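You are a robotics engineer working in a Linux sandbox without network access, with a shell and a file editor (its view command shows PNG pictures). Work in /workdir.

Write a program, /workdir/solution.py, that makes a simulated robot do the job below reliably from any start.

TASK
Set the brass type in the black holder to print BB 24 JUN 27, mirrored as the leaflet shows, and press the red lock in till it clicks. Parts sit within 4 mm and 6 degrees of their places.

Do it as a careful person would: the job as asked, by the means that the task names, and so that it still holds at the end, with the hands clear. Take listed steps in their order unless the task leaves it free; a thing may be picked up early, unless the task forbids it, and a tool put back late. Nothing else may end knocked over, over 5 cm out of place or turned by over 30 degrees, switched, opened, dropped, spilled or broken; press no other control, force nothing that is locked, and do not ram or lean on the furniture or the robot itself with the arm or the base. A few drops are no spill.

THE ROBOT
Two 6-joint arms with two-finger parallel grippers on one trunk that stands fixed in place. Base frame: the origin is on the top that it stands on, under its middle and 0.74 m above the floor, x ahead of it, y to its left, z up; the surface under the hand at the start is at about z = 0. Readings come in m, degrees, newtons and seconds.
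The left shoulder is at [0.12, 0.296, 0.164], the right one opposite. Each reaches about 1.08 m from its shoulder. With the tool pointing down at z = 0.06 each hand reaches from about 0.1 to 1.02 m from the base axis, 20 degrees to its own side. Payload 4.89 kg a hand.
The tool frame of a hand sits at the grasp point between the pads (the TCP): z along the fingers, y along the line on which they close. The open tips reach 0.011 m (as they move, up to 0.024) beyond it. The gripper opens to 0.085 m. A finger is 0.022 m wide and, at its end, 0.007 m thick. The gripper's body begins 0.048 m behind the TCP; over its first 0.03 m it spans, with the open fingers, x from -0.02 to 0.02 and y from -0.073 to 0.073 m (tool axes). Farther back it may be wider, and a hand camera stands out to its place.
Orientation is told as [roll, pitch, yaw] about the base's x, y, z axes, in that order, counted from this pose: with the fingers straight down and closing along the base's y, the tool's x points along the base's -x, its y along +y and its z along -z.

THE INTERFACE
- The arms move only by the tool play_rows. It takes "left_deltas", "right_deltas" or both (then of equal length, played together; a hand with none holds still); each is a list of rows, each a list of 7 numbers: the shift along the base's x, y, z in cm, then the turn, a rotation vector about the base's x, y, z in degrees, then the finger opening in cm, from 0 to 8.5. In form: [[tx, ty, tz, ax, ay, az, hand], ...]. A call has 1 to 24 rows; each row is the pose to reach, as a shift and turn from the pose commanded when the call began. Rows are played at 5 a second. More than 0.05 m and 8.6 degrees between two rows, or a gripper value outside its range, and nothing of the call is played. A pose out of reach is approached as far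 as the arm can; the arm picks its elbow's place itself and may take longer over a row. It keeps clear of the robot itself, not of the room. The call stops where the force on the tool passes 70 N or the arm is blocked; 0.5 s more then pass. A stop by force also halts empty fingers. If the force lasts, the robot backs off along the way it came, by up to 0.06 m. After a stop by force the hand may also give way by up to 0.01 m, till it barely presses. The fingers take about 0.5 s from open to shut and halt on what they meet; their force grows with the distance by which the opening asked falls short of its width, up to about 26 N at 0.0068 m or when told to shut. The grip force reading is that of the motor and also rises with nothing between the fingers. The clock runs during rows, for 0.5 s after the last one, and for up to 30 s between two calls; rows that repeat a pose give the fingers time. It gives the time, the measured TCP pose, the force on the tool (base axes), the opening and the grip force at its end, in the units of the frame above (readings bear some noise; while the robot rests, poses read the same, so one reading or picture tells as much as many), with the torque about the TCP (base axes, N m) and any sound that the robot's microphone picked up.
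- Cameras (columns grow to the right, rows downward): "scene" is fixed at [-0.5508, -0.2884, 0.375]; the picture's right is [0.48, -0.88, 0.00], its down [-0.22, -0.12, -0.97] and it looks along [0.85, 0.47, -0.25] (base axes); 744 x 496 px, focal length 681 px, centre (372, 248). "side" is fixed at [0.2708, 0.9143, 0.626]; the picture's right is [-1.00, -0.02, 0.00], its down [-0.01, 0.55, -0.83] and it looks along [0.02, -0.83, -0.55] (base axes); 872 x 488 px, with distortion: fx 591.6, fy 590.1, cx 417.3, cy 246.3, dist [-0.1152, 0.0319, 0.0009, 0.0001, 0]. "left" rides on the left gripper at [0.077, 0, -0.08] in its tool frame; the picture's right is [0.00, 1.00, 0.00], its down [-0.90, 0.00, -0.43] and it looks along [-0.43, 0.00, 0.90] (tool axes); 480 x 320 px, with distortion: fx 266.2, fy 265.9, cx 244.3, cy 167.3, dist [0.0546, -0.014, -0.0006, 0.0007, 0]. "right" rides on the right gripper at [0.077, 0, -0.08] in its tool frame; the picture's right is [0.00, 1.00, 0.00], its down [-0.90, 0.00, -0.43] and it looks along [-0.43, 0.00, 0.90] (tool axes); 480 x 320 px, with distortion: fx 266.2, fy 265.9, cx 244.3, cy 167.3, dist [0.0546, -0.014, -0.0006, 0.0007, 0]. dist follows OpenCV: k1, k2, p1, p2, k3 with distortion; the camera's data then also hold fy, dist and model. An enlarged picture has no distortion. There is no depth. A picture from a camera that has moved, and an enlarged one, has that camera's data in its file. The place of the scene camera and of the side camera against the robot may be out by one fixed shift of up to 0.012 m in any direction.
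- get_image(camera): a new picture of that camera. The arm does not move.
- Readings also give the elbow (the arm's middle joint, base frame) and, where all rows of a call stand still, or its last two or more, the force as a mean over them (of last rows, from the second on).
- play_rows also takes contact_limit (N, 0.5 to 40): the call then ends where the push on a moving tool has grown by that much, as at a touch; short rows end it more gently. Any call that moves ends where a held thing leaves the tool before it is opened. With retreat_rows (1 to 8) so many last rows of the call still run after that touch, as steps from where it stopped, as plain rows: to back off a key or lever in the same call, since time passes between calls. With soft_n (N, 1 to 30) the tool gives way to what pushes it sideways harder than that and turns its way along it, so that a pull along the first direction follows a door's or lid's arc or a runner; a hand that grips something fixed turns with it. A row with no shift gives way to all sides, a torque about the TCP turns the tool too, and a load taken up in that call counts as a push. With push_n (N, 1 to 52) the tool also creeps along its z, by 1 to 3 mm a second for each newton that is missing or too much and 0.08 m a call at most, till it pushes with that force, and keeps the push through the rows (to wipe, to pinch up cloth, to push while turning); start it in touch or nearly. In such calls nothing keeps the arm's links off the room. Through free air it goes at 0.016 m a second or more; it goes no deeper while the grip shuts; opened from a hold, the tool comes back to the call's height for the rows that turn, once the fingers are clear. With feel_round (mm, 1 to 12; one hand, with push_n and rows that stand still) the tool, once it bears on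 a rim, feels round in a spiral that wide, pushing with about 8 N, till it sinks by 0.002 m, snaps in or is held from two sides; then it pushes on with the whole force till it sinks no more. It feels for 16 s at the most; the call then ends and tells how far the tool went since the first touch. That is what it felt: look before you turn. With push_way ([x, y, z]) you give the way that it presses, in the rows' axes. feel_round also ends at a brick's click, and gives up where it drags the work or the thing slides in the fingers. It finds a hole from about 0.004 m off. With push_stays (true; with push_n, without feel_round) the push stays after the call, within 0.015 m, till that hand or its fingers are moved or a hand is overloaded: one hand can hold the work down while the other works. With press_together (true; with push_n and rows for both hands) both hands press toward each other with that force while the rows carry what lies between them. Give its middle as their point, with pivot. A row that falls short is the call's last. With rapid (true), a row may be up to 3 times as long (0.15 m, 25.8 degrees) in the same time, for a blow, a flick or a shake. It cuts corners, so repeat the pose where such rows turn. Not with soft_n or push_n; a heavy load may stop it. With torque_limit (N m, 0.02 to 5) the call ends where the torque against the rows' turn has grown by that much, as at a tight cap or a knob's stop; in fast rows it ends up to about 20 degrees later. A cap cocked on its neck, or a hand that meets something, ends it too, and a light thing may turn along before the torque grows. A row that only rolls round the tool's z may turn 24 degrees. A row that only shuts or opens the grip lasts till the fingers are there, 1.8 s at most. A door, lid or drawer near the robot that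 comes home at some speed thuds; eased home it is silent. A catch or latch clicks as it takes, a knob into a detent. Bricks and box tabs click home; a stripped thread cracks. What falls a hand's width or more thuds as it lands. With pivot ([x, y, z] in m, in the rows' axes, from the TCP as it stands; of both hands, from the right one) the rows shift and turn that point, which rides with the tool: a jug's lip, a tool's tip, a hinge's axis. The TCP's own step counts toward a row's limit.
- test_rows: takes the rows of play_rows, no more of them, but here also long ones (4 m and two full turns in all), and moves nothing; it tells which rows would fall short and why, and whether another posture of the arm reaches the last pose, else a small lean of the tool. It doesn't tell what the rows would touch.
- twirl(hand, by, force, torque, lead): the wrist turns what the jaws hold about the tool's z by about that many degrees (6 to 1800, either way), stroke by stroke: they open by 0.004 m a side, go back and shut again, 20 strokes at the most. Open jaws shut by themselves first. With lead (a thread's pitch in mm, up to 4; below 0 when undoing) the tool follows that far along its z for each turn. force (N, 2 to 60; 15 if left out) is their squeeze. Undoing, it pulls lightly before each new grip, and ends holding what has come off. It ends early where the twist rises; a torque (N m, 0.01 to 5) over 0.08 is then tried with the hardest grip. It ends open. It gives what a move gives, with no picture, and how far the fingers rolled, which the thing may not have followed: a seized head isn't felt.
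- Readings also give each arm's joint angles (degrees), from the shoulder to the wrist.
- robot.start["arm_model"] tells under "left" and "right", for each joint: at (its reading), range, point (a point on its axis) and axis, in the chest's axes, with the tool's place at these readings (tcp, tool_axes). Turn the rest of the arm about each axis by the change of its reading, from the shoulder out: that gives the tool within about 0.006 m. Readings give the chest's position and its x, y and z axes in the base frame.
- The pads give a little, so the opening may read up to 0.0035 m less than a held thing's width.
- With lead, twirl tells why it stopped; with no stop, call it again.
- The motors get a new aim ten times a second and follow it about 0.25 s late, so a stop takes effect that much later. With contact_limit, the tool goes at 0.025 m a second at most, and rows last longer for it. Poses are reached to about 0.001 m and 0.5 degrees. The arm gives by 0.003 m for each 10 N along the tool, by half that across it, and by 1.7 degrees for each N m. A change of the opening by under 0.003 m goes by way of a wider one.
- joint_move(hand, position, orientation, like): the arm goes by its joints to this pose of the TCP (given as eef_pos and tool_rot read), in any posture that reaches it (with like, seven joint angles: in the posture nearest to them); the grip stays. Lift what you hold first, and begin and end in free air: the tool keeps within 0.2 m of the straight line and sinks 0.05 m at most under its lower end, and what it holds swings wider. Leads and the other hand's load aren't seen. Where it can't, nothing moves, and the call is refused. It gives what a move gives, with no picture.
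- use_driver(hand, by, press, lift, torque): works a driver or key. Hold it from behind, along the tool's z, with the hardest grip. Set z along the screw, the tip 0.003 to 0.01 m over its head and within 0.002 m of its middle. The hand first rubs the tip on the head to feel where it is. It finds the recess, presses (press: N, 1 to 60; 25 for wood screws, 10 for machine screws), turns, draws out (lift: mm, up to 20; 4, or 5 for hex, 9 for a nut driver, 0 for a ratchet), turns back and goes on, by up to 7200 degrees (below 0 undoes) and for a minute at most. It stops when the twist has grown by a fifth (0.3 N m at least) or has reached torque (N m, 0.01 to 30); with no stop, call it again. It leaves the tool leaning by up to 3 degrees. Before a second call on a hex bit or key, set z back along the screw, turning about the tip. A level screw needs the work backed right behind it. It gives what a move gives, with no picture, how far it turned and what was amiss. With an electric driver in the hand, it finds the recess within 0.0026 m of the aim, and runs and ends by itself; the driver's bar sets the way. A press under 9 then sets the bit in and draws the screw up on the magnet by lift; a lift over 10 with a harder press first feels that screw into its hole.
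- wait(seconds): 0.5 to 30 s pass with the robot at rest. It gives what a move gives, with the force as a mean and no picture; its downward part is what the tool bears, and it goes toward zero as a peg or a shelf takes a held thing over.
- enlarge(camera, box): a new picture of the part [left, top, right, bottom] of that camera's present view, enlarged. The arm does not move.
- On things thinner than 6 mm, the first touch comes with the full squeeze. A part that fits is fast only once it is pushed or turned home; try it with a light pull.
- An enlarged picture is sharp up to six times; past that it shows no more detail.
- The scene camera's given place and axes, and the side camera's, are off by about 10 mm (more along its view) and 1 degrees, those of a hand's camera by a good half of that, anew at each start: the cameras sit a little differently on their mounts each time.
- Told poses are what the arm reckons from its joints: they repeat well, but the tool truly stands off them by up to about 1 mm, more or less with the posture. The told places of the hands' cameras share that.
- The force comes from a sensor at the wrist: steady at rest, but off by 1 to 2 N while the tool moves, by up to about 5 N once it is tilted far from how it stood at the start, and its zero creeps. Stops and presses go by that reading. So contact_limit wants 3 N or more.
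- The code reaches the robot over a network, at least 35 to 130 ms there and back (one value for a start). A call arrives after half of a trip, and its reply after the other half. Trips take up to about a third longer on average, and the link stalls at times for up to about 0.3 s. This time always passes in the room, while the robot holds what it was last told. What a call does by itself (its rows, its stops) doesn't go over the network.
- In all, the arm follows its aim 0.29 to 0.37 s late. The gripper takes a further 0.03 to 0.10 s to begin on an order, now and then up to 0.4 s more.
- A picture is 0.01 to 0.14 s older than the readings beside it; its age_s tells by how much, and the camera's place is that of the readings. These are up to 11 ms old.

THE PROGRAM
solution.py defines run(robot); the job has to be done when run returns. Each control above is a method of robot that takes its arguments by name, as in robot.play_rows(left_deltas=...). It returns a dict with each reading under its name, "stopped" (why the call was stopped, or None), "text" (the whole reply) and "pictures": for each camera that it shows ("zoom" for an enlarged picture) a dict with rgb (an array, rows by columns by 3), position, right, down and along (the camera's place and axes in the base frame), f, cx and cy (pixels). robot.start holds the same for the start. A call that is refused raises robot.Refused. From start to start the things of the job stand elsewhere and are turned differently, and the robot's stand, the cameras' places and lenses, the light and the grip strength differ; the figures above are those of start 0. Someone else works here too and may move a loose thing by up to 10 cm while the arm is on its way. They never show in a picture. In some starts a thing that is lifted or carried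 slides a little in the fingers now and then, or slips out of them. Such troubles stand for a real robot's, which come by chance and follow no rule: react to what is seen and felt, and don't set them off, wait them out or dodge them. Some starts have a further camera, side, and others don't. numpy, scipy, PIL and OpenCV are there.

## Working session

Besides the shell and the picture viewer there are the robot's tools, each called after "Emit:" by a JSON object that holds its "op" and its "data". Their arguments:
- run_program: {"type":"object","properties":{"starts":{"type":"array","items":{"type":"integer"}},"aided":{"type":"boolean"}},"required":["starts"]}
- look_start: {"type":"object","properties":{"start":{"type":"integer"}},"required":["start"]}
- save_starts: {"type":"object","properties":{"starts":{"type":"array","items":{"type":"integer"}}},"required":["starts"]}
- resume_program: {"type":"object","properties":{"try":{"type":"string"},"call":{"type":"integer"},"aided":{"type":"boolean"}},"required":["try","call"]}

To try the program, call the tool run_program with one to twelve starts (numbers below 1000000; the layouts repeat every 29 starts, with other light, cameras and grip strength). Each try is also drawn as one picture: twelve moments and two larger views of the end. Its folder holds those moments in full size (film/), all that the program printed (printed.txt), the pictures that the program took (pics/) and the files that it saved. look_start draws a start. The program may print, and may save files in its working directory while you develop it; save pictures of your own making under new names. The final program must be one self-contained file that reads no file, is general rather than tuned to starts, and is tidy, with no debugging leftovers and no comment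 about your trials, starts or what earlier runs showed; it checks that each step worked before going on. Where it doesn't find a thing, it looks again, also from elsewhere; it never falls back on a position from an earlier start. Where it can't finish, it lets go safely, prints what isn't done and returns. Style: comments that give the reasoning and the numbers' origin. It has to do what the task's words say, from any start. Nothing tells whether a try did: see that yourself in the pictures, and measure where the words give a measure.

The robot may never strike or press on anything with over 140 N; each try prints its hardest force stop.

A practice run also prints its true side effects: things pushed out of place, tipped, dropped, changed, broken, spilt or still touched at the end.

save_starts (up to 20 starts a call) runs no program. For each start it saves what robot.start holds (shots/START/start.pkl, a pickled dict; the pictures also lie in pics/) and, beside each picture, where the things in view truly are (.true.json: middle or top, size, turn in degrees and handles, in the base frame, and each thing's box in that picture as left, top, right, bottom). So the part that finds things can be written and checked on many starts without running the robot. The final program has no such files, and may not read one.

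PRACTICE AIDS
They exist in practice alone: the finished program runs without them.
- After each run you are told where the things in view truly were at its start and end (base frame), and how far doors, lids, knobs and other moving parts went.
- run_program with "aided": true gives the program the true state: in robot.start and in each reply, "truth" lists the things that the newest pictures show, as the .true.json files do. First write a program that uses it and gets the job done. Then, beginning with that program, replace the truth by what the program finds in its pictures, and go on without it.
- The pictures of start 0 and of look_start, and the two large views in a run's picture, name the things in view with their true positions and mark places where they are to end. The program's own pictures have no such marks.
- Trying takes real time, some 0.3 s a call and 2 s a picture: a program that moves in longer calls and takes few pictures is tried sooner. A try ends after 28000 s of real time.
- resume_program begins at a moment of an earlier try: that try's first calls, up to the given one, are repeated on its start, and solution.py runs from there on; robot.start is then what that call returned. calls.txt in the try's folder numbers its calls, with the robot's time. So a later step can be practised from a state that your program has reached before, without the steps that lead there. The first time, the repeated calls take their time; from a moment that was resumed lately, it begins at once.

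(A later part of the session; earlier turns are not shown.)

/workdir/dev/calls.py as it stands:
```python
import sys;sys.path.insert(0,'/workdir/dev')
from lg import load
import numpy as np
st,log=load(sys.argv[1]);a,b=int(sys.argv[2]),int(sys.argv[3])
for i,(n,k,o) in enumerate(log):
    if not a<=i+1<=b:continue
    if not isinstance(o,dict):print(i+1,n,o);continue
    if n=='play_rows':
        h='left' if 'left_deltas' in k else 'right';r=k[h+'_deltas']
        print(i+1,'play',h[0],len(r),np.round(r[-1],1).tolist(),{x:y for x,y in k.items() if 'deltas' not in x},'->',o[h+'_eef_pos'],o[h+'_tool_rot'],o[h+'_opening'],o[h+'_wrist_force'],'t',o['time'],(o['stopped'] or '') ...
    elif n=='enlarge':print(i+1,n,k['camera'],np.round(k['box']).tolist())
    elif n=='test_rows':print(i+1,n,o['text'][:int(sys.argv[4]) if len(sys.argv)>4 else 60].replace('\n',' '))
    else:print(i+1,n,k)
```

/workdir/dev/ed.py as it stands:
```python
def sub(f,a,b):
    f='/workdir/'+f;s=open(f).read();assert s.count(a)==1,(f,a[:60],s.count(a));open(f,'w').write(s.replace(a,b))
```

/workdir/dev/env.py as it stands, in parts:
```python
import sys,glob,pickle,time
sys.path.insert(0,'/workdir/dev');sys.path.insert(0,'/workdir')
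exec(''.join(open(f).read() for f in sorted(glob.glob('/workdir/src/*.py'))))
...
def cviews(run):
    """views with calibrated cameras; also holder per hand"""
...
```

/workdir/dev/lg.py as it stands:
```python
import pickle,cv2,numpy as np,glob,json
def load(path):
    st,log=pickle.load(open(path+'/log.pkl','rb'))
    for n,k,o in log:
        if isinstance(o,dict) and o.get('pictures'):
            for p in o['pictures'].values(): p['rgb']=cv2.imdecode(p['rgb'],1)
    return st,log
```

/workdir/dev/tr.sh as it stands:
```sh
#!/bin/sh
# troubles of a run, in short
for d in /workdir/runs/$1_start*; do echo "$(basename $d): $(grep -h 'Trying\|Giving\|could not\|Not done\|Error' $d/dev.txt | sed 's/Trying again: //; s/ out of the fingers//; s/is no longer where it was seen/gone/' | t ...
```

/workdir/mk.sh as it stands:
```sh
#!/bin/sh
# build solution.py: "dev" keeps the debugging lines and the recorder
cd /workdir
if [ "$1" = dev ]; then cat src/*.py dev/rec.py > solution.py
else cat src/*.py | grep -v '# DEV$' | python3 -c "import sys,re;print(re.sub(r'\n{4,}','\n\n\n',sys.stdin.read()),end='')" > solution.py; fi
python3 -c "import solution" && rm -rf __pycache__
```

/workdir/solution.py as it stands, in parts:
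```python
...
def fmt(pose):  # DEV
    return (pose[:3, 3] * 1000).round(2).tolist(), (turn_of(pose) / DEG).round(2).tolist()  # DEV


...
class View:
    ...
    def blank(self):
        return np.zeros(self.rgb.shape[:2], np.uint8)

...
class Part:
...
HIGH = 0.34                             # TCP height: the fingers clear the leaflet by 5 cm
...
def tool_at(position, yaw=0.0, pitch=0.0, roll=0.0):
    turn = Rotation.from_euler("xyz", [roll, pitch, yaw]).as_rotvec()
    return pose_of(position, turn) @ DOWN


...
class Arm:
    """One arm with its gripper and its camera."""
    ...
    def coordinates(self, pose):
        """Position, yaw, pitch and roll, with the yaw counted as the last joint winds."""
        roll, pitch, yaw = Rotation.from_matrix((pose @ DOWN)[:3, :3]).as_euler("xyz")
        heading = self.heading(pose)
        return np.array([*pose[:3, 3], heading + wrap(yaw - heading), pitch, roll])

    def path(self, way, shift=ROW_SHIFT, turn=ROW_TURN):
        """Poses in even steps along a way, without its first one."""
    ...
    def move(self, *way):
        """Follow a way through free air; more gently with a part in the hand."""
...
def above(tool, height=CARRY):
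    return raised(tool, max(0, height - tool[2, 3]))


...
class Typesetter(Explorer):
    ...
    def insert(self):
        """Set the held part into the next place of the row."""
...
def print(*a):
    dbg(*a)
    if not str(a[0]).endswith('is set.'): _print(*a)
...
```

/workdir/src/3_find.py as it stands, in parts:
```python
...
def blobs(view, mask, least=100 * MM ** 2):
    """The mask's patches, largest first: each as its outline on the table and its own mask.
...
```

Emit:
{"op": "run_program", "data": {"starts": [95,96,97,98,99,100,101,102]}}

```text
start 95: the program ran to its end; ended at 633 s after 913 calls; force stops 0; side effects: none; picture: runs/049_start95/film.png
truly, at the start (base frame, m): figure seven type slug middle [0.461, 0.352, 0.013], turned -26.0 degrees; figure two type slug middle [0.211, 0.035, 0.013], turned -126.0 degrees; june type slug middle [0.42, 0.085, 0.013], turned -156.0 degrees; figure four type slug middle [0.404, 0.153, 0.013], turned -105.0 degrees; figure two type slug middle [0.137, 0.241, 0.013], turned 128.0 degrees; best before type slug middle [0.17, -0.326, 0.013], turned 73.0 degrees; type lock middle [0.138, -0.122, 0.017], turned -11.0 degrees; leaflet middle [0.607, 0.168, 0.133], turned -96.0 degrees; figure five type slug middle [0.29, 0.435, 0.018], turned -88.0 degrees; figure three type slug middle [0.36, 0.37, 0.018], turned -92.0 degrees; figure tray middle [0.325, 0.37, 0.006], turned -90.0 degrees; july type slug middle [0.29, -0.125, 0.018], turned -88.0 degrees; word tray middle [0.325, -0.17, 0.006], turned -90.0 degrees; january type slug middle [0.36, -0.215, 0.018], turned -87.0 degrees
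truly, at the end (base frame, m): figure seven type slug middle [0.325, 0.173, 0.029], turned -90.0 degrees; figure two type slug middle [0.325, 0.156, 0.029], turned -90.0 degrees; june type slug middle [0.325, 0.126, 0.029], turned -90.0 degrees; figure four type slug middle [0.325, 0.096, 0.029], turned -90.0 degrees; figure two type slug middle [0.325, 0.08, 0.029], turned -90.0 degrees; best before type slug middle [0.325, 0.056, 0.029], turned -90.0 degrees; type lock middle [0.325, 0.029, 0.033], turned -90.0 degrees; figure five type slug middle [0.29, 0.435, 0.018], turned -88.0 degrees; figure three type slug middle [0.36, 0.37, 0.018], turned -92.0 degrees; figure tray middle [0.325, 0.37, 0.006], turned -90.0 degrees
The holder prints BB 24 JUN 27 and the lock has clicked.
calls 913 cpu 52.1 time 633.0

start 96: the program ran to its end; ended at 480 s after 471 calls; force stops 0; side effects: none; picture: runs/049_start96/film.png
truly, at the start (base frame, m): figure seven type slug middle [0.43, 0.213, 0.013], turned 103.0 degrees; figure two type slug middle [0.269, 0.368, 0.018], turned -131.0 degrees; june type slug middle [0.039, -0.136, 0.013], turned 45.0 degrees; figure four type slug middle [0.064, 0.108, 0.013], turned -171.0 degrees; figure two type slug middle [0.164, 0.083, 0.013], turned 108.0 degrees; best before type slug middle [0.433, -0.121, 0.013], turned -40.0 degrees; type lock middle [0.132, -0.064, 0.017], turned 107.0 degrees; leaflet middle [0.595, 0.017, 0.133], turned -89.0 degrees; figure three type slug middle [0.267, 0.316, 0.018], turned -92.0 degrees; january type slug middle [0.31, -0.315, 0.018], turned -87.0 degrees; figure tray middle [0.232, 0.316, 0.006], turned -90.0 degrees
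truly, at the end (base frame, m): figure seven type slug middle [0.275, 0.073, 0.029], turned -90.0 degrees; figure two type slug middle [0.275, -0.021, 0.029], turned -90.0 degrees; june type slug middle [0.275, 0.026, 0.029], turned -90.0 degrees; figure four type slug middle [0.275, -0.005, 0.029], turned -90.0 degrees; figure two type slug middle [0.275, 0.056, 0.029], turned -90.0 degrees; best before type slug middle [0.275, -0.044, 0.029], turned -90.0 degrees; type lock middle [0.275, -0.071, 0.033], turned -90.0 degrees; figure five type slug middle [0.197, 0.381, 0.018], turned -88.0 degrees; january type slug middle [0.31, -0.315, 0.018], turned -87.0 degrees; figure three type slug middle [0.267, 0.316, 0.018], turned -92.0 degrees
The holder prints BB 24 JUN 27 and the lock has clicked.
calls 471 cpu 30.8 time 479.5

start 97: the program ran to its end; ended at 604 s after 570 calls; force stops 0; side effects: none; picture: runs/049_start97/film.png
truly, at the start (base frame, m): figure seven type slug middle [0.219, -0.09, 0.013], turned 159.0 degrees; figure two type slug middle [0.197, 0.108, 0.013], turned 98.0 degrees; june type slug middle [0.449, -0.325, 0.013], turned 43.0 degrees; figure four type slug middle [0.296, 0.149, 0.018], turned -34.0 degrees; figure two type slug middle [0.313, 0.35, 0.013], turned 90.0 degrees; best before type slug middle [0.21, -0.267, 0.013], turned 46.0 degrees; type lock middle [0.142, -0.179, 0.017], turned 20.0 degrees; january type slug middle [0.36, -0.415, 0.018], turned -87.0 degrees; figure three type slug middle [0.388, 0.161, 0.018], turned -96.0 degrees; leaflet middle [0.623, -0.165, 0.133], turned -98.0 degrees; figure tray middle [0.353, 0.163, 0.006], turned -94.0 degrees; word tray middle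 [0.325, -0.37, 0.006], turned -90.0 degrees; figure five type slug middle [0.323, 0.231, 0.018], turned -92.0 degrees; july type slug middle [0.29, -0.325, 0.018], turned -88.0 degrees
truly, at the end (base frame, m): figure seven type slug middle [0.325, -0.027, 0.029], turned -90.0 degrees; figure two type slug middle [0.325, -0.044, 0.029], turned -90.0 degrees; june type slug middle [0.325, -0.074, 0.029], turned -90.0 degrees; figure four type slug middle [0.325, -0.104, 0.029], turned -90.0 degrees; figure two type slug middle [0.325, -0.121, 0.029], turned -90.0 degrees; best before type slug middle [0.325, -0.144, 0.029], turned -90.0 degrees; type lock middle [0.325, -0.171, 0.033], turned -90.0 degrees; january type slug middle [0.36, -0.415, 0.018], turned -87.0 degrees; word tray middle [0.325, -0.37, 0.006], turned -90.0 degrees; july type slug middle [0.29, -0.325, 0.018], turned -88.0 degrees
The holder prints BB 24 JUN 27 and the lock has clicked.
calls 570 cpu 39.3 time 603.6

start 98: the program ran to its end; ended at 373 s after 385 calls; force stops 0; side effects: none; picture: runs/049_start98/film.png
truly, at the start (base frame, m): figure seven type slug middle [0.24, 0.09, 0.013], turned -92.0 degrees; figure two type slug middle [0.223, 0.221, 0.013], turned 102.0 degrees; june type slug middle [0.18, -0.17, 0.013], turned 175.0 degrees; figure four type slug middle [0.452, 0.238, 0.013], turned 45.0 degrees; figure two type slug middle [0.138, 0.178, 0.013], turned 7.0 degrees; best before type slug middle [0.384, -0.003, 0.013], turned -78.0 degrees; type lock middle [0.095, 0.071, 0.017], turned -173.0 degrees; leaflet middle [0.603, 0.174, 0.133], turned -94.0 degrees; figure three type slug middle [0.36, 0.37, 0.018], turned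 -92.0 degrees; january type slug middle [0.36, -0.215, 0.018], turned -87.0 degrees; figure tray middle [0.325, 0.37, 0.006], turned -90.0 degrees; figure five type slug middle [0.29, 0.435, 0.018], turned -88.0 degrees; word tray middle [0.325, -0.17, 0.006], turned -90.0 degrees; july type slug middle [0.29, -0.125, 0.018], turned -88.0 degrees
truly, at the end (base frame, m): figure seven type slug middle [0.325, 0.173, 0.029], turned -90.0 degrees; figure two type slug middle [0.325, 0.156, 0.029], turned -90.0 degrees; june type slug middle [0.325, 0.126, 0.029], turned -89.0 degrees; figure four type slug middle [0.325, 0.095, 0.029], turned -90.0 degrees; figure two type slug middle [0.325, 0.079, 0.029], turned -90.0 degrees; best before type slug middle [0.325, 0.055, 0.029], turned -90.0 degrees; type lock middle [0.325, 0.029, 0.033], turned 90.0 degrees; figure five type slug middle [0.29, 0.435, 0.018], turned -88.0 degrees; figure three type slug middle [0.36, 0.37, 0.018], turned -92.0 degrees; figure tray middle [0.325, 0.37, 0.006], turned -90.0 degrees
The holder prints BB 24 JUN 27 and the lock has clicked.
calls 385 cpu 27.4 time 372.7

start 99: the program ran to its end; ended at 512 s after 494 calls; force stops 0; side effects: none; picture: runs/049_start99/film.png
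truly, at the start (base frame, m): figure seven type slug middle [0.17, -0.11, 0.013], turned 129.0 degrees; figure two type slug middle [0.242, 0.243, 0.018], turned 45.0 degrees; june type slug middle [0.083, -0.217, 0.013], turned 151.0 degrees; figure four type slug middle [0.3, 0.151, 0.018], turned -79.0 degrees; figure two type slug middle [0.449, 0.118, 0.013], turned -176.0 degrees; best before type slug middle [0.453, -0.107, 0.013], turned -23.0 degrees; type lock middle [0.451, -0.015, 0.017], turned -62.0 degrees; leaflet middle [0.613, 0.058, 0.133], turned -98.0 degrees; figure three type slug middle [0.319, 0.244, 0.018], turned -113.0 degrees; january type slug middle [0.36, -0.315, 0.018], turned -87.0 degrees; figure tray middle [0.286, 0.257, 0.006], turned -111.0 degrees; word tray middle [0.325, -0.27, 0.006], turned -90.0 degrees; figure five type slug middle [0.276, 0.33, 0.018], turned -109.0 degrees
truly, at the end (base frame, m): figure seven type slug middle [0.325, 0.073, 0.029], turned -90.0 degrees; figure two type slug middle [0.325, -0.021, 0.029], turned -90.0 degrees; june type slug middle [0.325, 0.026, 0.029], turned -90.0 degrees; figure four type slug middle [0.325, -0.004, 0.029], turned -90.0 degrees; figure two type slug middle [0.325, 0.056, 0.029], turned -90.0 degrees; best before type slug middle [0.325, -0.044, 0.029], turned -90.0 degrees; type lock middle [0.325, -0.071, 0.033], turned 90.0 degrees; january type slug middle [0.36, -0.315, 0.018], turned -87.0 degrees; figure five type slug middle [0.276, 0.33, 0.018], turned -109.0 degrees
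The holder prints BB 24 JUN 27 and the lock has clicked.
calls 494 cpu 32.9 time 512.5

start 100: the program ran to its end; ended at 801 s after 800 calls; force stops 0; side effects: none; picture: runs/049_start100/film.png
truly, at the start (base frame, m): figure seven type slug middle [0.131, 0.119, 0.013], turned -14.0 degrees; figure two type slug middle [0.434, 0.071, 0.013], turned -160.0 degrees; june type slug middle [0.44, -0.049, 0.013], turned -81.0 degrees; figure four type slug middle [0.131, 0.034, 0.013], turned -152.0 degrees; figure two type slug middle [0.383, -0.067, 0.013], turned 8.0 degrees; best before type slug middle [0.198, -0.068, 0.013], turned -141.0 degrees; type lock middle [0.435, 0.001, 0.017], turned 88.0 degrees; leaflet middle [0.584, -0.075, 0.133], turned -93.0 degrees; figure three type slug middle [0.36, 0.27, 0.018], turned -92.0 degrees; january type slug middle [0.36, -0.315, 0.018], turned -87.0 degrees; figure tray middle [0.325, 0.27, 0.006], turned -90.0 degrees; word tray middle [0.325, -0.27, 0.006], turned -90.0 degrees; figure five type slug middle [0.29, 0.335, 0.018], turned -88.0 degrees; july type slug middle [0.29, -0.225, 0.018], turned -88.0 degrees
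truly, at the end (base frame, m): figure seven type slug middle [0.325, 0.073, 0.029], turned -90.0 degrees; figure two type slug middle [0.325, -0.021, 0.029], turned -90.0 degrees; june type slug middle [0.325, 0.026, 0.029], turned -90.0 degrees; figure four type slug middle [0.325, -0.004, 0.029], turned -90.0 degrees; figure two type slug middle [0.325, 0.056, 0.029], turned -90.0 degrees; best before type slug middle [0.325, -0.044, 0.029], turned -90.0 degrees; type lock middle [0.325, -0.071, 0.033], turned -90.0 degrees; figure five type slug middle [0.29, 0.335, 0.018], turned -88.0 degrees; january type slug middle [0.36, -0.315, 0.018], turned -87.0 degrees; figure three type slug middle [0.36, 0.27, 0.018], turned -92.0 degrees
The holder prints BB 24 JUN 27 and the lock has clicked.
calls 800 cpu 58.0 time 801.4

start 101: the program ran to its end; ended at 464 s after 461 calls; force stops 0; side effects: none; picture: runs/049_start101/film.png
truly, at the start (base frame, m): figure seven type slug middle [0.436, 0.099, 0.013], turned 167.0 degrees; figure two type slug middle [0.437, 0.155, 0.013], turned -127.0 degrees; june type slug middle [0.202, -0.01, 0.013], turned 179.0 degrees; figure four type slug middle [0.444, 0.386, 0.013], turned -164.0 degrees; figure two type slug middle [0.254, 0.169, 0.018], turned 87.0 degrees; best before type slug middle [0.167, -0.127, 0.013], turned -159.0 degrees; type lock middle [0.417, -0.034, 0.017], turned 33.0 degrees; leaflet middle [0.595, -0.057, 0.133], turned -86.0 degrees; figure three type slug middle [0.31, 0.261, 0.018], turned -77.0 degrees; figure tray middle [0.277, 0.252, 0.006], turned -75.0 degrees; january type slug middle [0.36, -0.315, 0.018], turned -87.0 degrees; figure five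 type slug middle [0.226, 0.305, 0.018], turned -73.0 degrees; word tray middle [0.325, -0.27, 0.006], turned -90.0 degrees; july type slug middle [0.29, -0.225, 0.018], turned -88.0 degrees
truly, at the end (base frame, m): figure seven type slug middle [0.325, 0.073, 0.029], turned -90.0 degrees; figure two type slug middle [0.325, -0.021, 0.029], turned -90.0 degrees; june type slug middle [0.325, 0.026, 0.029], turned -90.0 degrees; figure four type slug middle [0.325, -0.004, 0.029], turned -90.0 degrees; figure two type slug middle [0.325, 0.056, 0.029], turned -90.0 degrees; best before type slug middle [0.325, -0.044, 0.029], turned -90.0 degrees; type lock middle [0.325, -0.071, 0.033], turned -90.0 degrees; january type slug middle [0.36, -0.315, 0.018], turned -87.0 degrees
The holder prints BB 24 JUN 27 and the lock has clicked.
calls 461 cpu 34.4 time 463.7

start 102: the program ran to its end; ended at 423 s after 434 calls; force stops 0; side effects: none; picture: runs/049_start102/film.png
truly, at the start (base frame, m): figure seven type slug middle [0.252, 0.03, 0.013], turned -84.0 degrees; figure two type slug middle [0.424, 0.041, 0.013], turned 109.0 degrees; june type slug middle [0.241, -0.071, 0.013], turned 74.0 degrees; figure four type slug middle [0.429, 0.117, 0.013], turned 95.0 degrees; figure two type slug middle [0.457, 0.268, 0.013], turned 78.0 degrees; best before type slug middle [0.472, -0.166, 0.013], turned 79.0 degrees; type lock middle [0.204, -0.235, 0.017], turned 158.0 degrees; leaflet middle [0.619, -0.042, 0.133], turned -85.0 degrees; figure three type slug middle [0.36, 0.27, 0.018], turned -92.0 degrees; figure tray middle [0.325, 0.27, 0.006], turned -90.0 degrees; figure five type slug middle [0.29, 0.335, 0.018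], turned -88.0 degrees; january type slug middle [0.36, -0.315, 0.018], turned -87.0 degrees; july type slug middle [0.29, -0.225, 0.018], turned -88.0 degrees; word tray middle [0.325, -0.27, 0.006], turned -90.0 degrees
truly, at the end (base frame, m): figure seven type slug middle [0.325, 0.073, 0.029], turned -90.0 degrees; figure two type slug middle [0.325, 0.056, 0.029], turned -90.0 degrees; june type slug middle [0.325, 0.026, 0.029], turned -90.0 degrees; figure four type slug middle [0.325, -0.004, 0.029], turned -90.0 degrees; figure two type slug middle [0.325, -0.021, 0.029], turned -90.0 degrees; best before type slug middle [0.325, -0.044, 0.029], turned -90.0 degrees; type lock middle [0.325, -0.071, 0.033], turned -90.0 degrees; figure five type slug middle [0.29, 0.335, 0.018], turned -88.0 degrees; january type slug middle [0.36, -0.315, 0.018], turned -87.0 degrees; figure three type slug middle [0.36, 0.27, 0.018], turned -92.0 degrees
The holder prints BB 24 JUN 27 and the lock has clicked.
calls 434 cpu 28.5 time 423.4
```

```bash
cd /workdir; dev/tr.sh 049 400; python3 dev/calls.py runs/049_start95 1 913 | grep -A2 blocked | cut -c1-200 | head -8; ./mk.sh; awk 'length>100' solution.py; grep -n 'dbg\|REC\|DEV\|fmt(' solution.py; diff dev/final_038.py solution.py; python3 -m pyflakes solution.py 2>&1 | head
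```

```text
049_start100: [99] dropped 7. [116] dropped 7. [131] 7 slipped. [222] 7 gone. [343] 7 gone. [382] 7 slipped. [461] 7 slipped. [542] 2 slipped. [585] dropped JUN. [629] dropped 4. [673] dropped 2. [720] dropped BB. 
049_start101: [100] dropped 7. [161] dropped JUN. [184] dropped JUN. [227] dropped 4. [290] dropped 4. [356] dropped BB. [380] BB slipped. 
049_start102: [94] 7 gone. [154] dropped JUN. [177] dropped JUN. [243] dropped 2. [268] dropped 2. 
049_start95: [101] dropped 7. [119] dropped 7. [179] dropped JUN. [201] JUN slipped. [302] dropped 2. [380] dropped 2. [405] 2 slipped. [561] dropped BB. 
049_start96: [120] dropped 2. [167] dropped JUN. [231] dropped 4. [348] dropped BB. [366] BB gone. [422] dropped lock. 
049_start97: [120] dropped 2. [143] dropped 2. [365] dropped BB. [391] dropped BB. [496] dropped lock. [522] dropped lock. 
049_start98: [144] dropped JUN. [190] dropped 4. [214] dropped 4. [259] dropped 2. [337] dropped lock. 
049_start99: [100] dropped 7. [117] dropped 7. [134] 7 slipped. [176] dropped 2. [198] dropped 2. [392] dropped 2. 
161a162,165
> def upright(pose):
>     return pose[2, 2] > np.cos(3 * DEG)
> 
> 
242c246
<     def __init__(self, picture, camera, opening):
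---
>     def __init__(self, picture, camera, opening, load=None):
246c250
<         self.camera, self.opening = camera, opening
---
>         self.camera, self.opening, self.load = camera, opening, load
292c296
<         """The pixels that the camera's own fingers and their links may cover."""
---
>         """The pixels that the camera's own fingers, their links and their load may cover."""
293a298,299
>         if self.load:
>             mask |= self.silhouette(self.tool @ self.load.pose, SIZE[self.load.kind] + 3 * MM)
759a766,769
> def centroid(mask):
>     return np.argwhere(mask).mean(axis=0)[::-1]
> 
> 
762,765c772,778
<     mask = tint(view, kind) & (1 - hidden)
<     mask = cv2.morphologyEx(mask, cv2.MORPH_OPEN, np.ones((3, 3), np.uint8))   # without glints
<     near = [(np.linalg.norm((points.mean(axis=0) - spot)[:2]), blob & mask)
<             for points, blob in blobs(view, mask)]
---
>     colour = tint(view, kind)
>     mask = cv2.morphologyEx(colour & (1 - hidden), cv2.MORPH_OPEN, np.ones((3, 3), np.uint8))
>     pieces = sum((blob for _, blob in blobs(view, mask)), view.blank()) > 0   # without glints
>     # What is hidden may cut a patch in pieces; its colour still joins them.
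>     patches = [blob & mask & pieces for _, blob in blobs(view, colour)]
>     near = [(np.linalg.norm(view.ground(centroid(patch), spot[2]) - spot), patch)
>             for patch in patches if patch.any()]
796c809
<     middle = view.ground(np.argwhere(patch).mean(axis=0)[::-1], height)
---
>     middle = view.ground(centroid(patch), height)
800,801c813,814
<     upright = miss < 1.5 * MM and agreement > 0.5 and ribs(view, pose) > 0.5
<     return [Part(LOCK, pose)] if upright else []
---
>     stands = miss < 1.5 * MM and agreement > 0.5 and ribs(view, pose) > 0.5
>     return [Part(LOCK, pose)] if stands else []
805c818
<     """Of these poses, the one at which the glyph shows; else the one that hides it best."""
---
>     """Of these poses, the one at which the glyph shows; else the first that hides it best."""
810c823
<     return min(poses, key=lambda pose: max(view.facing(pose) for view in views))
---
>     return min(poses, key=lambda pose: max(0, *(view.facing(pose) for view in views)))
822c835,838
<     starts = [level(*spot, yaw) @ face for face in FACES[:3] for yaw in np.arange(0, 180, 45) * DEG]
---
>     # On a rim or in the pocket it may lie halfway between two faces.
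>     leans = [pose_of(turn=lean * DEG * axis) for lean in (45, -45) for axis in np.eye(3)[:2]]
>     starts = [level(*spot, yaw) @ face for face in FACES[:3] + leans
>               for yaw in np.arange(0, 180, 45) * DEG]
885a902,905
> class HemmedIn(Trouble):
>     """The robot halted an arm next to its own body."""
> 
> 
1008a1029,1033
>         # Next to its body the robot may halt a way that its own test had passed.
>         # The free room lies ahead.
>         if "near the robot" in (self.reading["stopped"] or ""):
>             self.feel(pose_of((0.04, 0, 0)) @ self.aim, 5 * MM)
>             raise HemmedIn(f"the {self.name} arm came too near the robot")
1041c1066
<         return View(picture, camera, self.opening)
---
>         return View(picture, camera, self.opening, self.load)
1066a1092,1096
> def repeats(pose, earlier):
>     """How many of the earlier poses are much like this one."""
>     return sum(all(np.less(between(pose, other), (0.01, 10 * DEG))) for other in earlier)
> 
> 
1276c1306,1308
<         if way is not None:
---
>         if way is None:
>             return False
>         try:
1278c1310,1312
<         return way is not None
---
>         except HemmedIn:
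>             return False
>         return True
1357c1391,1406
<         """Note the bare table, and read each patch of brass or red that is not yet known.
---
>         """Note the bare table and the parts in a wide view. Gives the unread patches."""
>         bench, view = self.bench, self.arm.look()
>         bench.bare |= view.flatten(bare_table(view) & (1 - bench.hidden(view, [])), *MAP)
>         return self.read_unknown(view)
> 
>     def look_out(self, spot):
>         """Before the hand goes down at a spot: someone may have moved a part close to it."""
>         bench, known = self.bench, list(self.bench.loose)
>         self.read_unknown(self.arm.look(spot + corners([0.12, 0.12, 0])))
>         for part in bench.loose:
>             if not any(same_place(part.pose, other.pose) for other in known):
>                 raise Trouble(f"{part.kind} has been moved to where the hand was going")
>         bench.loose = known
> 
>     def read_unknown(self, view):
>         """Read each patch of brass or red that is not yet known.
1361,1363c1410
<         arm, bench, unread = self.arm, self.bench, []
<         wide = arm.look()
<         bench.bare |= wide.flatten(bare_table(wide) & (1 - bench.hidden(wide, [])), *MAP)
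---
>         bench, unread = self.bench, []
1365c1412
<             mask = tint(wide, LOCK if red else SLUGS[0])
---
>             mask = tint(view, LOCK if red else SLUGS[0])
1368c1415
<                 return mask & (1 - widened(wide, bench.explained(wide, bench.parts), 3 * MM))
---
>                 return mask & (1 - widened(view, bench.explained(view, bench.parts), 3 * MM))
1370c1417
<             while patches := blobs(wide, unknown()):
---
>             while patches := blobs(view, unknown()):
1376c1423
<                     rests = blobs(wide, unknown() & blob)
---
>                     rests = blobs(view, unknown() & blob)
1417c1464,1466
<         bench, views = self.bench, self.look_round(spot)
---
>         bench = self.bench
>         spot = np.r_[spot[:2], bench.floor(spot) + 0.018]   # about the middle of a part there
>         views = self.look_round(spot)
1467,1468c1516,1525
<         spread = lying(guess) if spread is None else spread
<         return refind(view, kind, guess, spread, reach, self.bench)
---
>         fallen = spread is None and not upright(guess)
>         pose = refind(view, kind, guess, lying(guess) if spread is None else spread, reach,
>                       self.bench)
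>         if pose is None or not fallen:
>             return pose
>         # A blank face tells its distance only by its size, and is some 5 mm out. So the
>         # part is slid along the line of sight back to where it was, in height above all.
>         sight = view.sight(pose[:3, 3])
>         weighted = sight * [1, 1, 9]
>         return pose_of(sight * (weighted @ (guess - pose)[:3, 3]) / (weighted @ sight)) @ pose
1494c1551
<         self.blocked = []      # tool poses at which a grip has failed
---
>         self.failed = []       # tool poses at which a grip has failed
1495a1553
>         self.put_at = []       # poses in which a part was set aside
1510,1511c1568
<                 failures = sum(all(np.less(between(tool, other), (0.01, 10 * DEG)))
<                                for other in self.blocked)
---
>                 failures = repeats(tool, self.failed)
1526a1584
>                     self.failed.append(tool)   # till the fingers have closed on the part
1546a1605
>         self.look_out(part.pose[:3, 3])
1554d1612
<             self.blocked.append(tool)
1560d1617
<             self.blocked.append(tool)
1561a1619
>         self.failed.pop()
1575c1633,1634
<         """From above this tool pose, lower the held part till it stands, and let go."""
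---
>         """Lower the held part to this tool pose till it stands, and let go."""
>         self.arm.move(above(tool))
1591c1650,1651
<                 if bench.room(arm, [above(tool), tool], arm.opening + 8 * MM) < 2 * MM:
---
>                 room = bench.room(arm, [above(tool), tool], arm.opening + 8 * MM)
>                 if room < 2 * MM or repeats(pose, self.put_at):   # never go round in a circle
1594c1654,1655
<                 if grip is None or grip.regrips > rolls_needed(face):
---
>                 if (grip is None or grip.regrips > rolls_needed(face)
>                         or bench.room(arm, [above(again)], grip.opening) < 4 * MM):
1596c1657,1659
<                 way = bench.route(arm, above(tool), then=[tool, above(tool), above(again), again])
---
>                 # From 35 mm short of the spot, the held part hides none of it.
>                 short = above(above(tool) @ pose_of((-0.035, 0, 0)))
>                 way = bench.route(arm, short, [above(tool), tool, above(tool), above(again), again])
1597a1661
>                     self.put_at.append(pose)
1598a1663
>                     self.look_out(spot)
1621,1624c1686,1708
<     def check_place(self):
<         """Look at the row's next place, and count its part as set if it sits there."""
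<         bench, index = self.bench, len(self.bench.placed)
<         kind, seat = ROW[index], self.seat(index, bench.holder)
---
>     def see_holder(self):
>         """The holder's pose as it seems from here.
> 
>         A part that is seen from the same pose shares the arm's and the camera's own errors
>         with it, so that they drop out.
>         """
>         bench = self.bench
>         view = self.arm.look(apply(bench.holder, outline(PLATE, PLATE_TOP)))
>         holder, agreement = fit(view, bench.holder, holder_edges, FIXED,
>                                 [2 * MM, 1.2 * MM, 0.8 * MM], bench.hidden(view, bench.parts))
>         return holder if agreement > 0.5 else bench.holder
> 
>     def see_load(self):
>         """Measure how the part sits in the fingers; it may have slid."""
>         arm, load = self.arm, self.arm.load
>         pose = self.see(load.kind, arm.pose @ load.pose, HELD, 10 * MM)
>         if pose is None:
>             raise Trouble(f"{load.kind} is not seen in the fingers as it was taken")
>         load.pose = inverse(arm.pose) @ pose
> 
>     def check_place(self, seat):
>         """Look at the row's next seat, and count its part as set if it sits there."""
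>         bench, kind = self.bench, ROW[len(self.bench.placed)]
1642a1727
>         holder = self.see_holder()
1644,1645c1729,1730
<         for _ in ROW if self.locked else ROW[:-1]:
<             if not self.check_place():
---
>         for index in range(len(ROW) if self.locked else len(ROW) - 1):
>             if not self.check_place(self.seat(index, holder)):
1648,1663d1732
<     def measure(self):
<         """Look at the held part and at the holder from one pose; gives the holder's pose.
< 
<         The arm's and the camera's own errors are then the same in both, and drop out.
<         """
<         arm, bench, load = self.arm, self.bench, self.arm.load
<         held = Part(load.kind, self.see(load.kind, arm.pose @ load.pose, HELD, 10 * MM))
<         if held.pose is None:
<             raise Trouble(f"{load.kind} is not seen in the fingers as it was taken")
<         load.pose = inverse(arm.pose) @ held.pose
<         view = arm.look(apply(bench.holder, outline(PLATE, PLATE_TOP)))
<         holder, agreement = fit(view, bench.holder, holder_edges, FIXED,
<                                 [2 * MM, 1.2 * MM, 0.8 * MM],
<                                 bench.hidden(view, bench.parts + [held]))
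<         return holder if agreement > 0.5 else bench.holder
< 
1690c1759,1760
<             seat = self.seat(index, self.measure())
---
>             self.see_load()
>             seat = self.seat(index, self.see_holder())
1703c1773
<         elif not self.check_place():
---
>         elif not self.check_place(seat):
1746c1816
<         if strays[-1].pose[2, 2] > np.cos(3 * DEG):
---
>         if upright(strays[-1].pose):
python3.13: No module named pyflakes
```

```bash
cd /workdir; cat > /tmp/e.py <<'E'
import sys;sys.path.insert(0,'/workdir/dev')
from ed import sub
sub('src/3_find.py','''    pieces = sum((blob for _, blob in blobs(view, mask)), view.blank()) > 0   # without glints
''','''    mask &= sum((blob for _, blob in blobs(view, mask)), view.blank()) > 0   # without glints
''')
sub('src/3_find.py','blob & mask & pieces for','blob & mask for')
E
python3 /tmp/e.py; ./mk.sh dev; cat >> solution.py <<'E'

def _run(robot):
    arm=Arm(robot,'right')
    for i in range(3):
        try:
            arm.move(tool_at((*arm.aim[:2,3],0.22),arm.coordinates(arm.aim)[3]));print('free',fmt(arm.pose));break
        except HemmedIn as e:print(e,fmt(arm.pose))
    arm.move(above(arm.aim,HIGH),arm.parking);print('parked',fmt(arm.pose))
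E
```

```text
(no output)
```

Emit:
{"op": "resume_program", "data": {"try": "047_start95", "call": 648}}

```text
start 95: the program ran to its end; ended at 542 s after 5 calls; force stops 0; side effects: none; picture: runs/050_start95/film.png
truly, at the start (base frame, m): figure seven type slug middle [0.461, 0.352, 0.013], turned -26.0 degrees; figure two type slug middle [0.211, 0.035, 0.013], turned -126.0 degrees; june type slug middle [0.42, 0.085, 0.013], turned -156.0 degrees; figure four type slug middle [0.404, 0.153, 0.013], turned -105.0 degrees; figure two type slug middle [0.137, 0.241, 0.013], turned 128.0 degrees; best before type slug middle [0.17, -0.326, 0.013], turned 73.0 degrees; type lock middle [0.138, -0.122, 0.017], turned -11.0 degrees; leaflet middle [0.607, 0.168, 0.133], turned -96.0 degrees; figure five type slug middle [0.29, 0.435, 0.018], turned -88.0 degrees; figure three type slug middle [0.36, 0.37, 0.018], turned -92.0 degrees; figure tray middle [0.325, 0.37, 0.006], turned -90.0 degrees; july type slug middle [0.29, -0.125, 0.018], turned -88.0 degrees; word tray middle [0.325, -0.17, 0.006], turned -90.0 degrees; january type slug middle [0.36, -0.215, 0.018], turned -87.0 degrees
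truly, at the end (base frame, m): figure seven type slug middle [0.325, 0.172, 0.029], turned -90.0 degrees; figure two type slug middle [0.325, 0.156, 0.029], turned -90.0 degrees; june type slug middle [0.325, 0.126, 0.029], turned -90.0 degrees; figure four type slug middle [0.325, 0.096, 0.029], turned -90.0 degrees; figure two type slug middle [0.325, 0.079, 0.029], turned -90.0 degrees; best before type slug middle [0.141, -0.314, 0.013], turned 57.0 degrees; type lock middle [0.138, -0.122, 0.017], turned -11.0 degrees; july type slug middle [0.29, -0.125, 0.018], turned -88.0 degrees; january type slug middle [0.36, -0.215, 0.018], turned -87.0 degrees; word tray middle [0.325, -0.17, 0.006], turned -90.0 degrees; figure five type slug middle [0.29, 0.435, 0.018], turned -88.0 degrees; figure three type slug middle [0.36, 0.37, 0.018], turned -92.0 degrees; figure tray middle [0.325, 0.37, 0.006], turned -90.0 degrees
the right arm came too near the robot ([156.0, -297.8, 104.9], [91.67, -123.93, 24.86])
rm.pose));break
    ~~~~~~~~^^^^^^^^^^^^^^^^^^^^^^^^^^^^^^^^^^^^^^^^^^^^^^^^^^^^^^^^^^^^
  File "solution.py", line 1052, in move
    raise Trouble(f"the {self.name} arm stopped short ({reason})")
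<run_path>.Trouble: the right arm stopped short (out of reach)

calls 3 cpu 0.0 time 541.7
```

```bash
cd /workdir; ./mk.sh dev; python3 - >> solution.py <<'E'
import sys;sys.path.insert(0,'/workdir/dev')
from env import *
r='047_start95';V,H=cviews(r);N=pickle.load(open(f'/workdir/runs/{r}/notes.pkl','rb'))
sn=[n for n in N if n[0]==639][0][-1];err={v.hand:v.camera.error.tolist() for v in V.values()}
print(f'''
def _prep(self):
    b=self.bench;A=np.array
    b.holder,b.leaflet=A({sn[0].tolist()}),A({sn[1].tolist()})
    b.loose=[Part(k,A(p)) for k,p in {[(k,p.tolist()) for k,p in sn[2] if k!="BB"]}]
    b.placed=[Part(k,A(p)) for k,p in {[(k,p.tolist()) for k,p in sn[3]]}]
    for a in self.arms:
        a.camera.error=A({err}[a.name]);a.holder=A({ {h:p.tolist() for h,p in H.items()} }[a.name])
    b.bare[8:-8,8:-8]=0
    b.bare[50:100,5:35]=1
Typesetter.prepare=_prep
''')
E
tail -c 300 solution.py
```

```text
0, 0.0, 1.0, 0.0], [0.0, 0.0, 0.0, 1.0]], 'left': [[-0.001396262947914284, 0.9999990252244151, 0.0, 0.32344], [-0.9999990252244151, -0.001396262947914284, 0.0, 0.10086], [0.0, 0.0, 1.0, 0.0], [0.0, 0.0, 0.0, 1.0]]}[a.name])
    b.bare[8:-8,8:-8]=0
    b.bare[50:100,5:35]=1
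Typesetter.prepare=_prep
```

Emit:
{"op": "resume_program", "data": {"try": "047_start95", "call": 648}}

```text
start 95: the program ran to its end; ended at 674 s after 190 calls; force stops 0; side effects: none; picture: runs/051_start95/film.png
truly, at the start (base frame, m): figure seven type slug middle [0.461, 0.352, 0.013], turned -26.0 degrees; figure two type slug middle [0.211, 0.035, 0.013], turned -126.0 degrees; june type slug middle [0.42, 0.085, 0.013], turned -156.0 degrees; figure four type slug middle [0.404, 0.153, 0.013], turned -105.0 degrees; figure two type slug middle [0.137, 0.241, 0.013], turned 128.0 degrees; best before type slug middle [0.17, -0.326, 0.013], turned 73.0 degrees; type lock middle [0.138, -0.122, 0.017], turned -11.0 degrees; leaflet middle [0.607, 0.168, 0.133], turned -96.0 degrees; figure five type slug middle [0.29, 0.435, 0.018], turned -88.0 degrees; figure three type slug middle [0.36, 0.37, 0.018], turned -92.0 degrees; figure tray middle [0.325, 0.37, 0.006], turned -90.0 degrees; july type slug middle [0.29, -0.125, 0.018], turned -88.0 degrees; word tray middle [0.325, -0.17, 0.006], turned -90.0 degrees; january type slug middle [0.36, -0.215, 0.018], turned -87.0 degrees
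truly, at the end (base frame, m): figure seven type slug middle [0.325, 0.172, 0.029], turned -90.0 degrees; figure two type slug middle [0.325, 0.156, 0.029], turned -90.0 degrees; june type slug middle [0.325, 0.126, 0.029], turned -90.0 degrees; figure four type slug middle [0.325, 0.096, 0.029], turned -90.0 degrees; figure two type slug middle [0.325, 0.079, 0.029], turned -90.0 degrees; best before type slug middle [0.325, 0.056, 0.029], turned -90.0 degrees; type lock middle [0.325, 0.029, 0.033], turned -90.0 degrees; figure five type slug middle [0.29, 0.435, 0.018], turned -88.0 degrees; figure three type slug middle [0.36, 0.37, 0.018], turned -92.0 degrees; figure tray middle [0.325, 0.37, 0.006], turned -90.0 degrees
The holder prints BB 24 JUN 27 and the lock has clicked.
calls 188 cpu 8.8 time 673.7
```

```bash
cd /workdir; grep -c "near the robot" runs/051_start95/dev.txt; python3 dev/calls.py runs/051_start95 1 12 | cut -c1-170; ./mk.sh; awk 'length>100' solution.py; grep -n 'dbg\|REC\|DEV\|fmt(\|open(\|pickle' solution.py; wc -l solution.py; cp solution.py dev/final_052.py; cp -r src dev/src_052
```

```text
0
1 test_rows every row is in reach
2 play r 4 [0.0, 0.0, 11.5, 28.9, -8.5, -0.1, 8.5] {} -> [0.1158, -0.2974, 0.1051] [-0.3, 30.1, 73.0] 0.0852 [0.1, 0.0, -0.8] t 538.2 stopped in row 1 (right hand): the a
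3 play r 8 [4.0, 0.0, 0.0, -0.0, -0.0, 0.0, 8.5] {'contact_limit': 4.0} -> [0.1557, -0.2978, 0.1049] [-0.3, 30.0, 73.0] 0.0852 [0.0, 0.5, -0.6] t 540.6  
4 test_rows every row is in reach
5 play r 6 [-4.0, 0.0, 23.5, 28.9, -8.5, -0.1, 8.5] {} -> [0.1161, -0.2972, 0.3397] [0.0, 0.0, 73.0] 0.0852 [-0.3, -0.3, 0.0] t 543.1  
6 enlarge right [0.0, 0.0, 480.0, 320.0]
7 test_rows every row is in reach
8 play r 10 [20.4, 13.7, 0.0, -19.1, 25.8, -71.2, 8.5] {} -> [0.3205, -0.1602, 0.3397] [0.2, 30.0, 0.2] 0.0852 [-0.7, 0.0, -1.5] t 546.5  
9 enlarge right [0.0, 0.0, 480.0, 320.0]
10 enlarge right [101.0, 65.0, 195.0, 128.0]
11 test_rows every row is in reach
12 play r 9 [2.2, 26.1, -20.9, 0.0, -30.0, 0.1, 8.5] {} -> [0.3423, 0.1003, 0.1317] [0.1, -0.1, 0.2] 0.0852 [-0.8, -0.6, 0.6] t 550.1  
1889 solution.py
```

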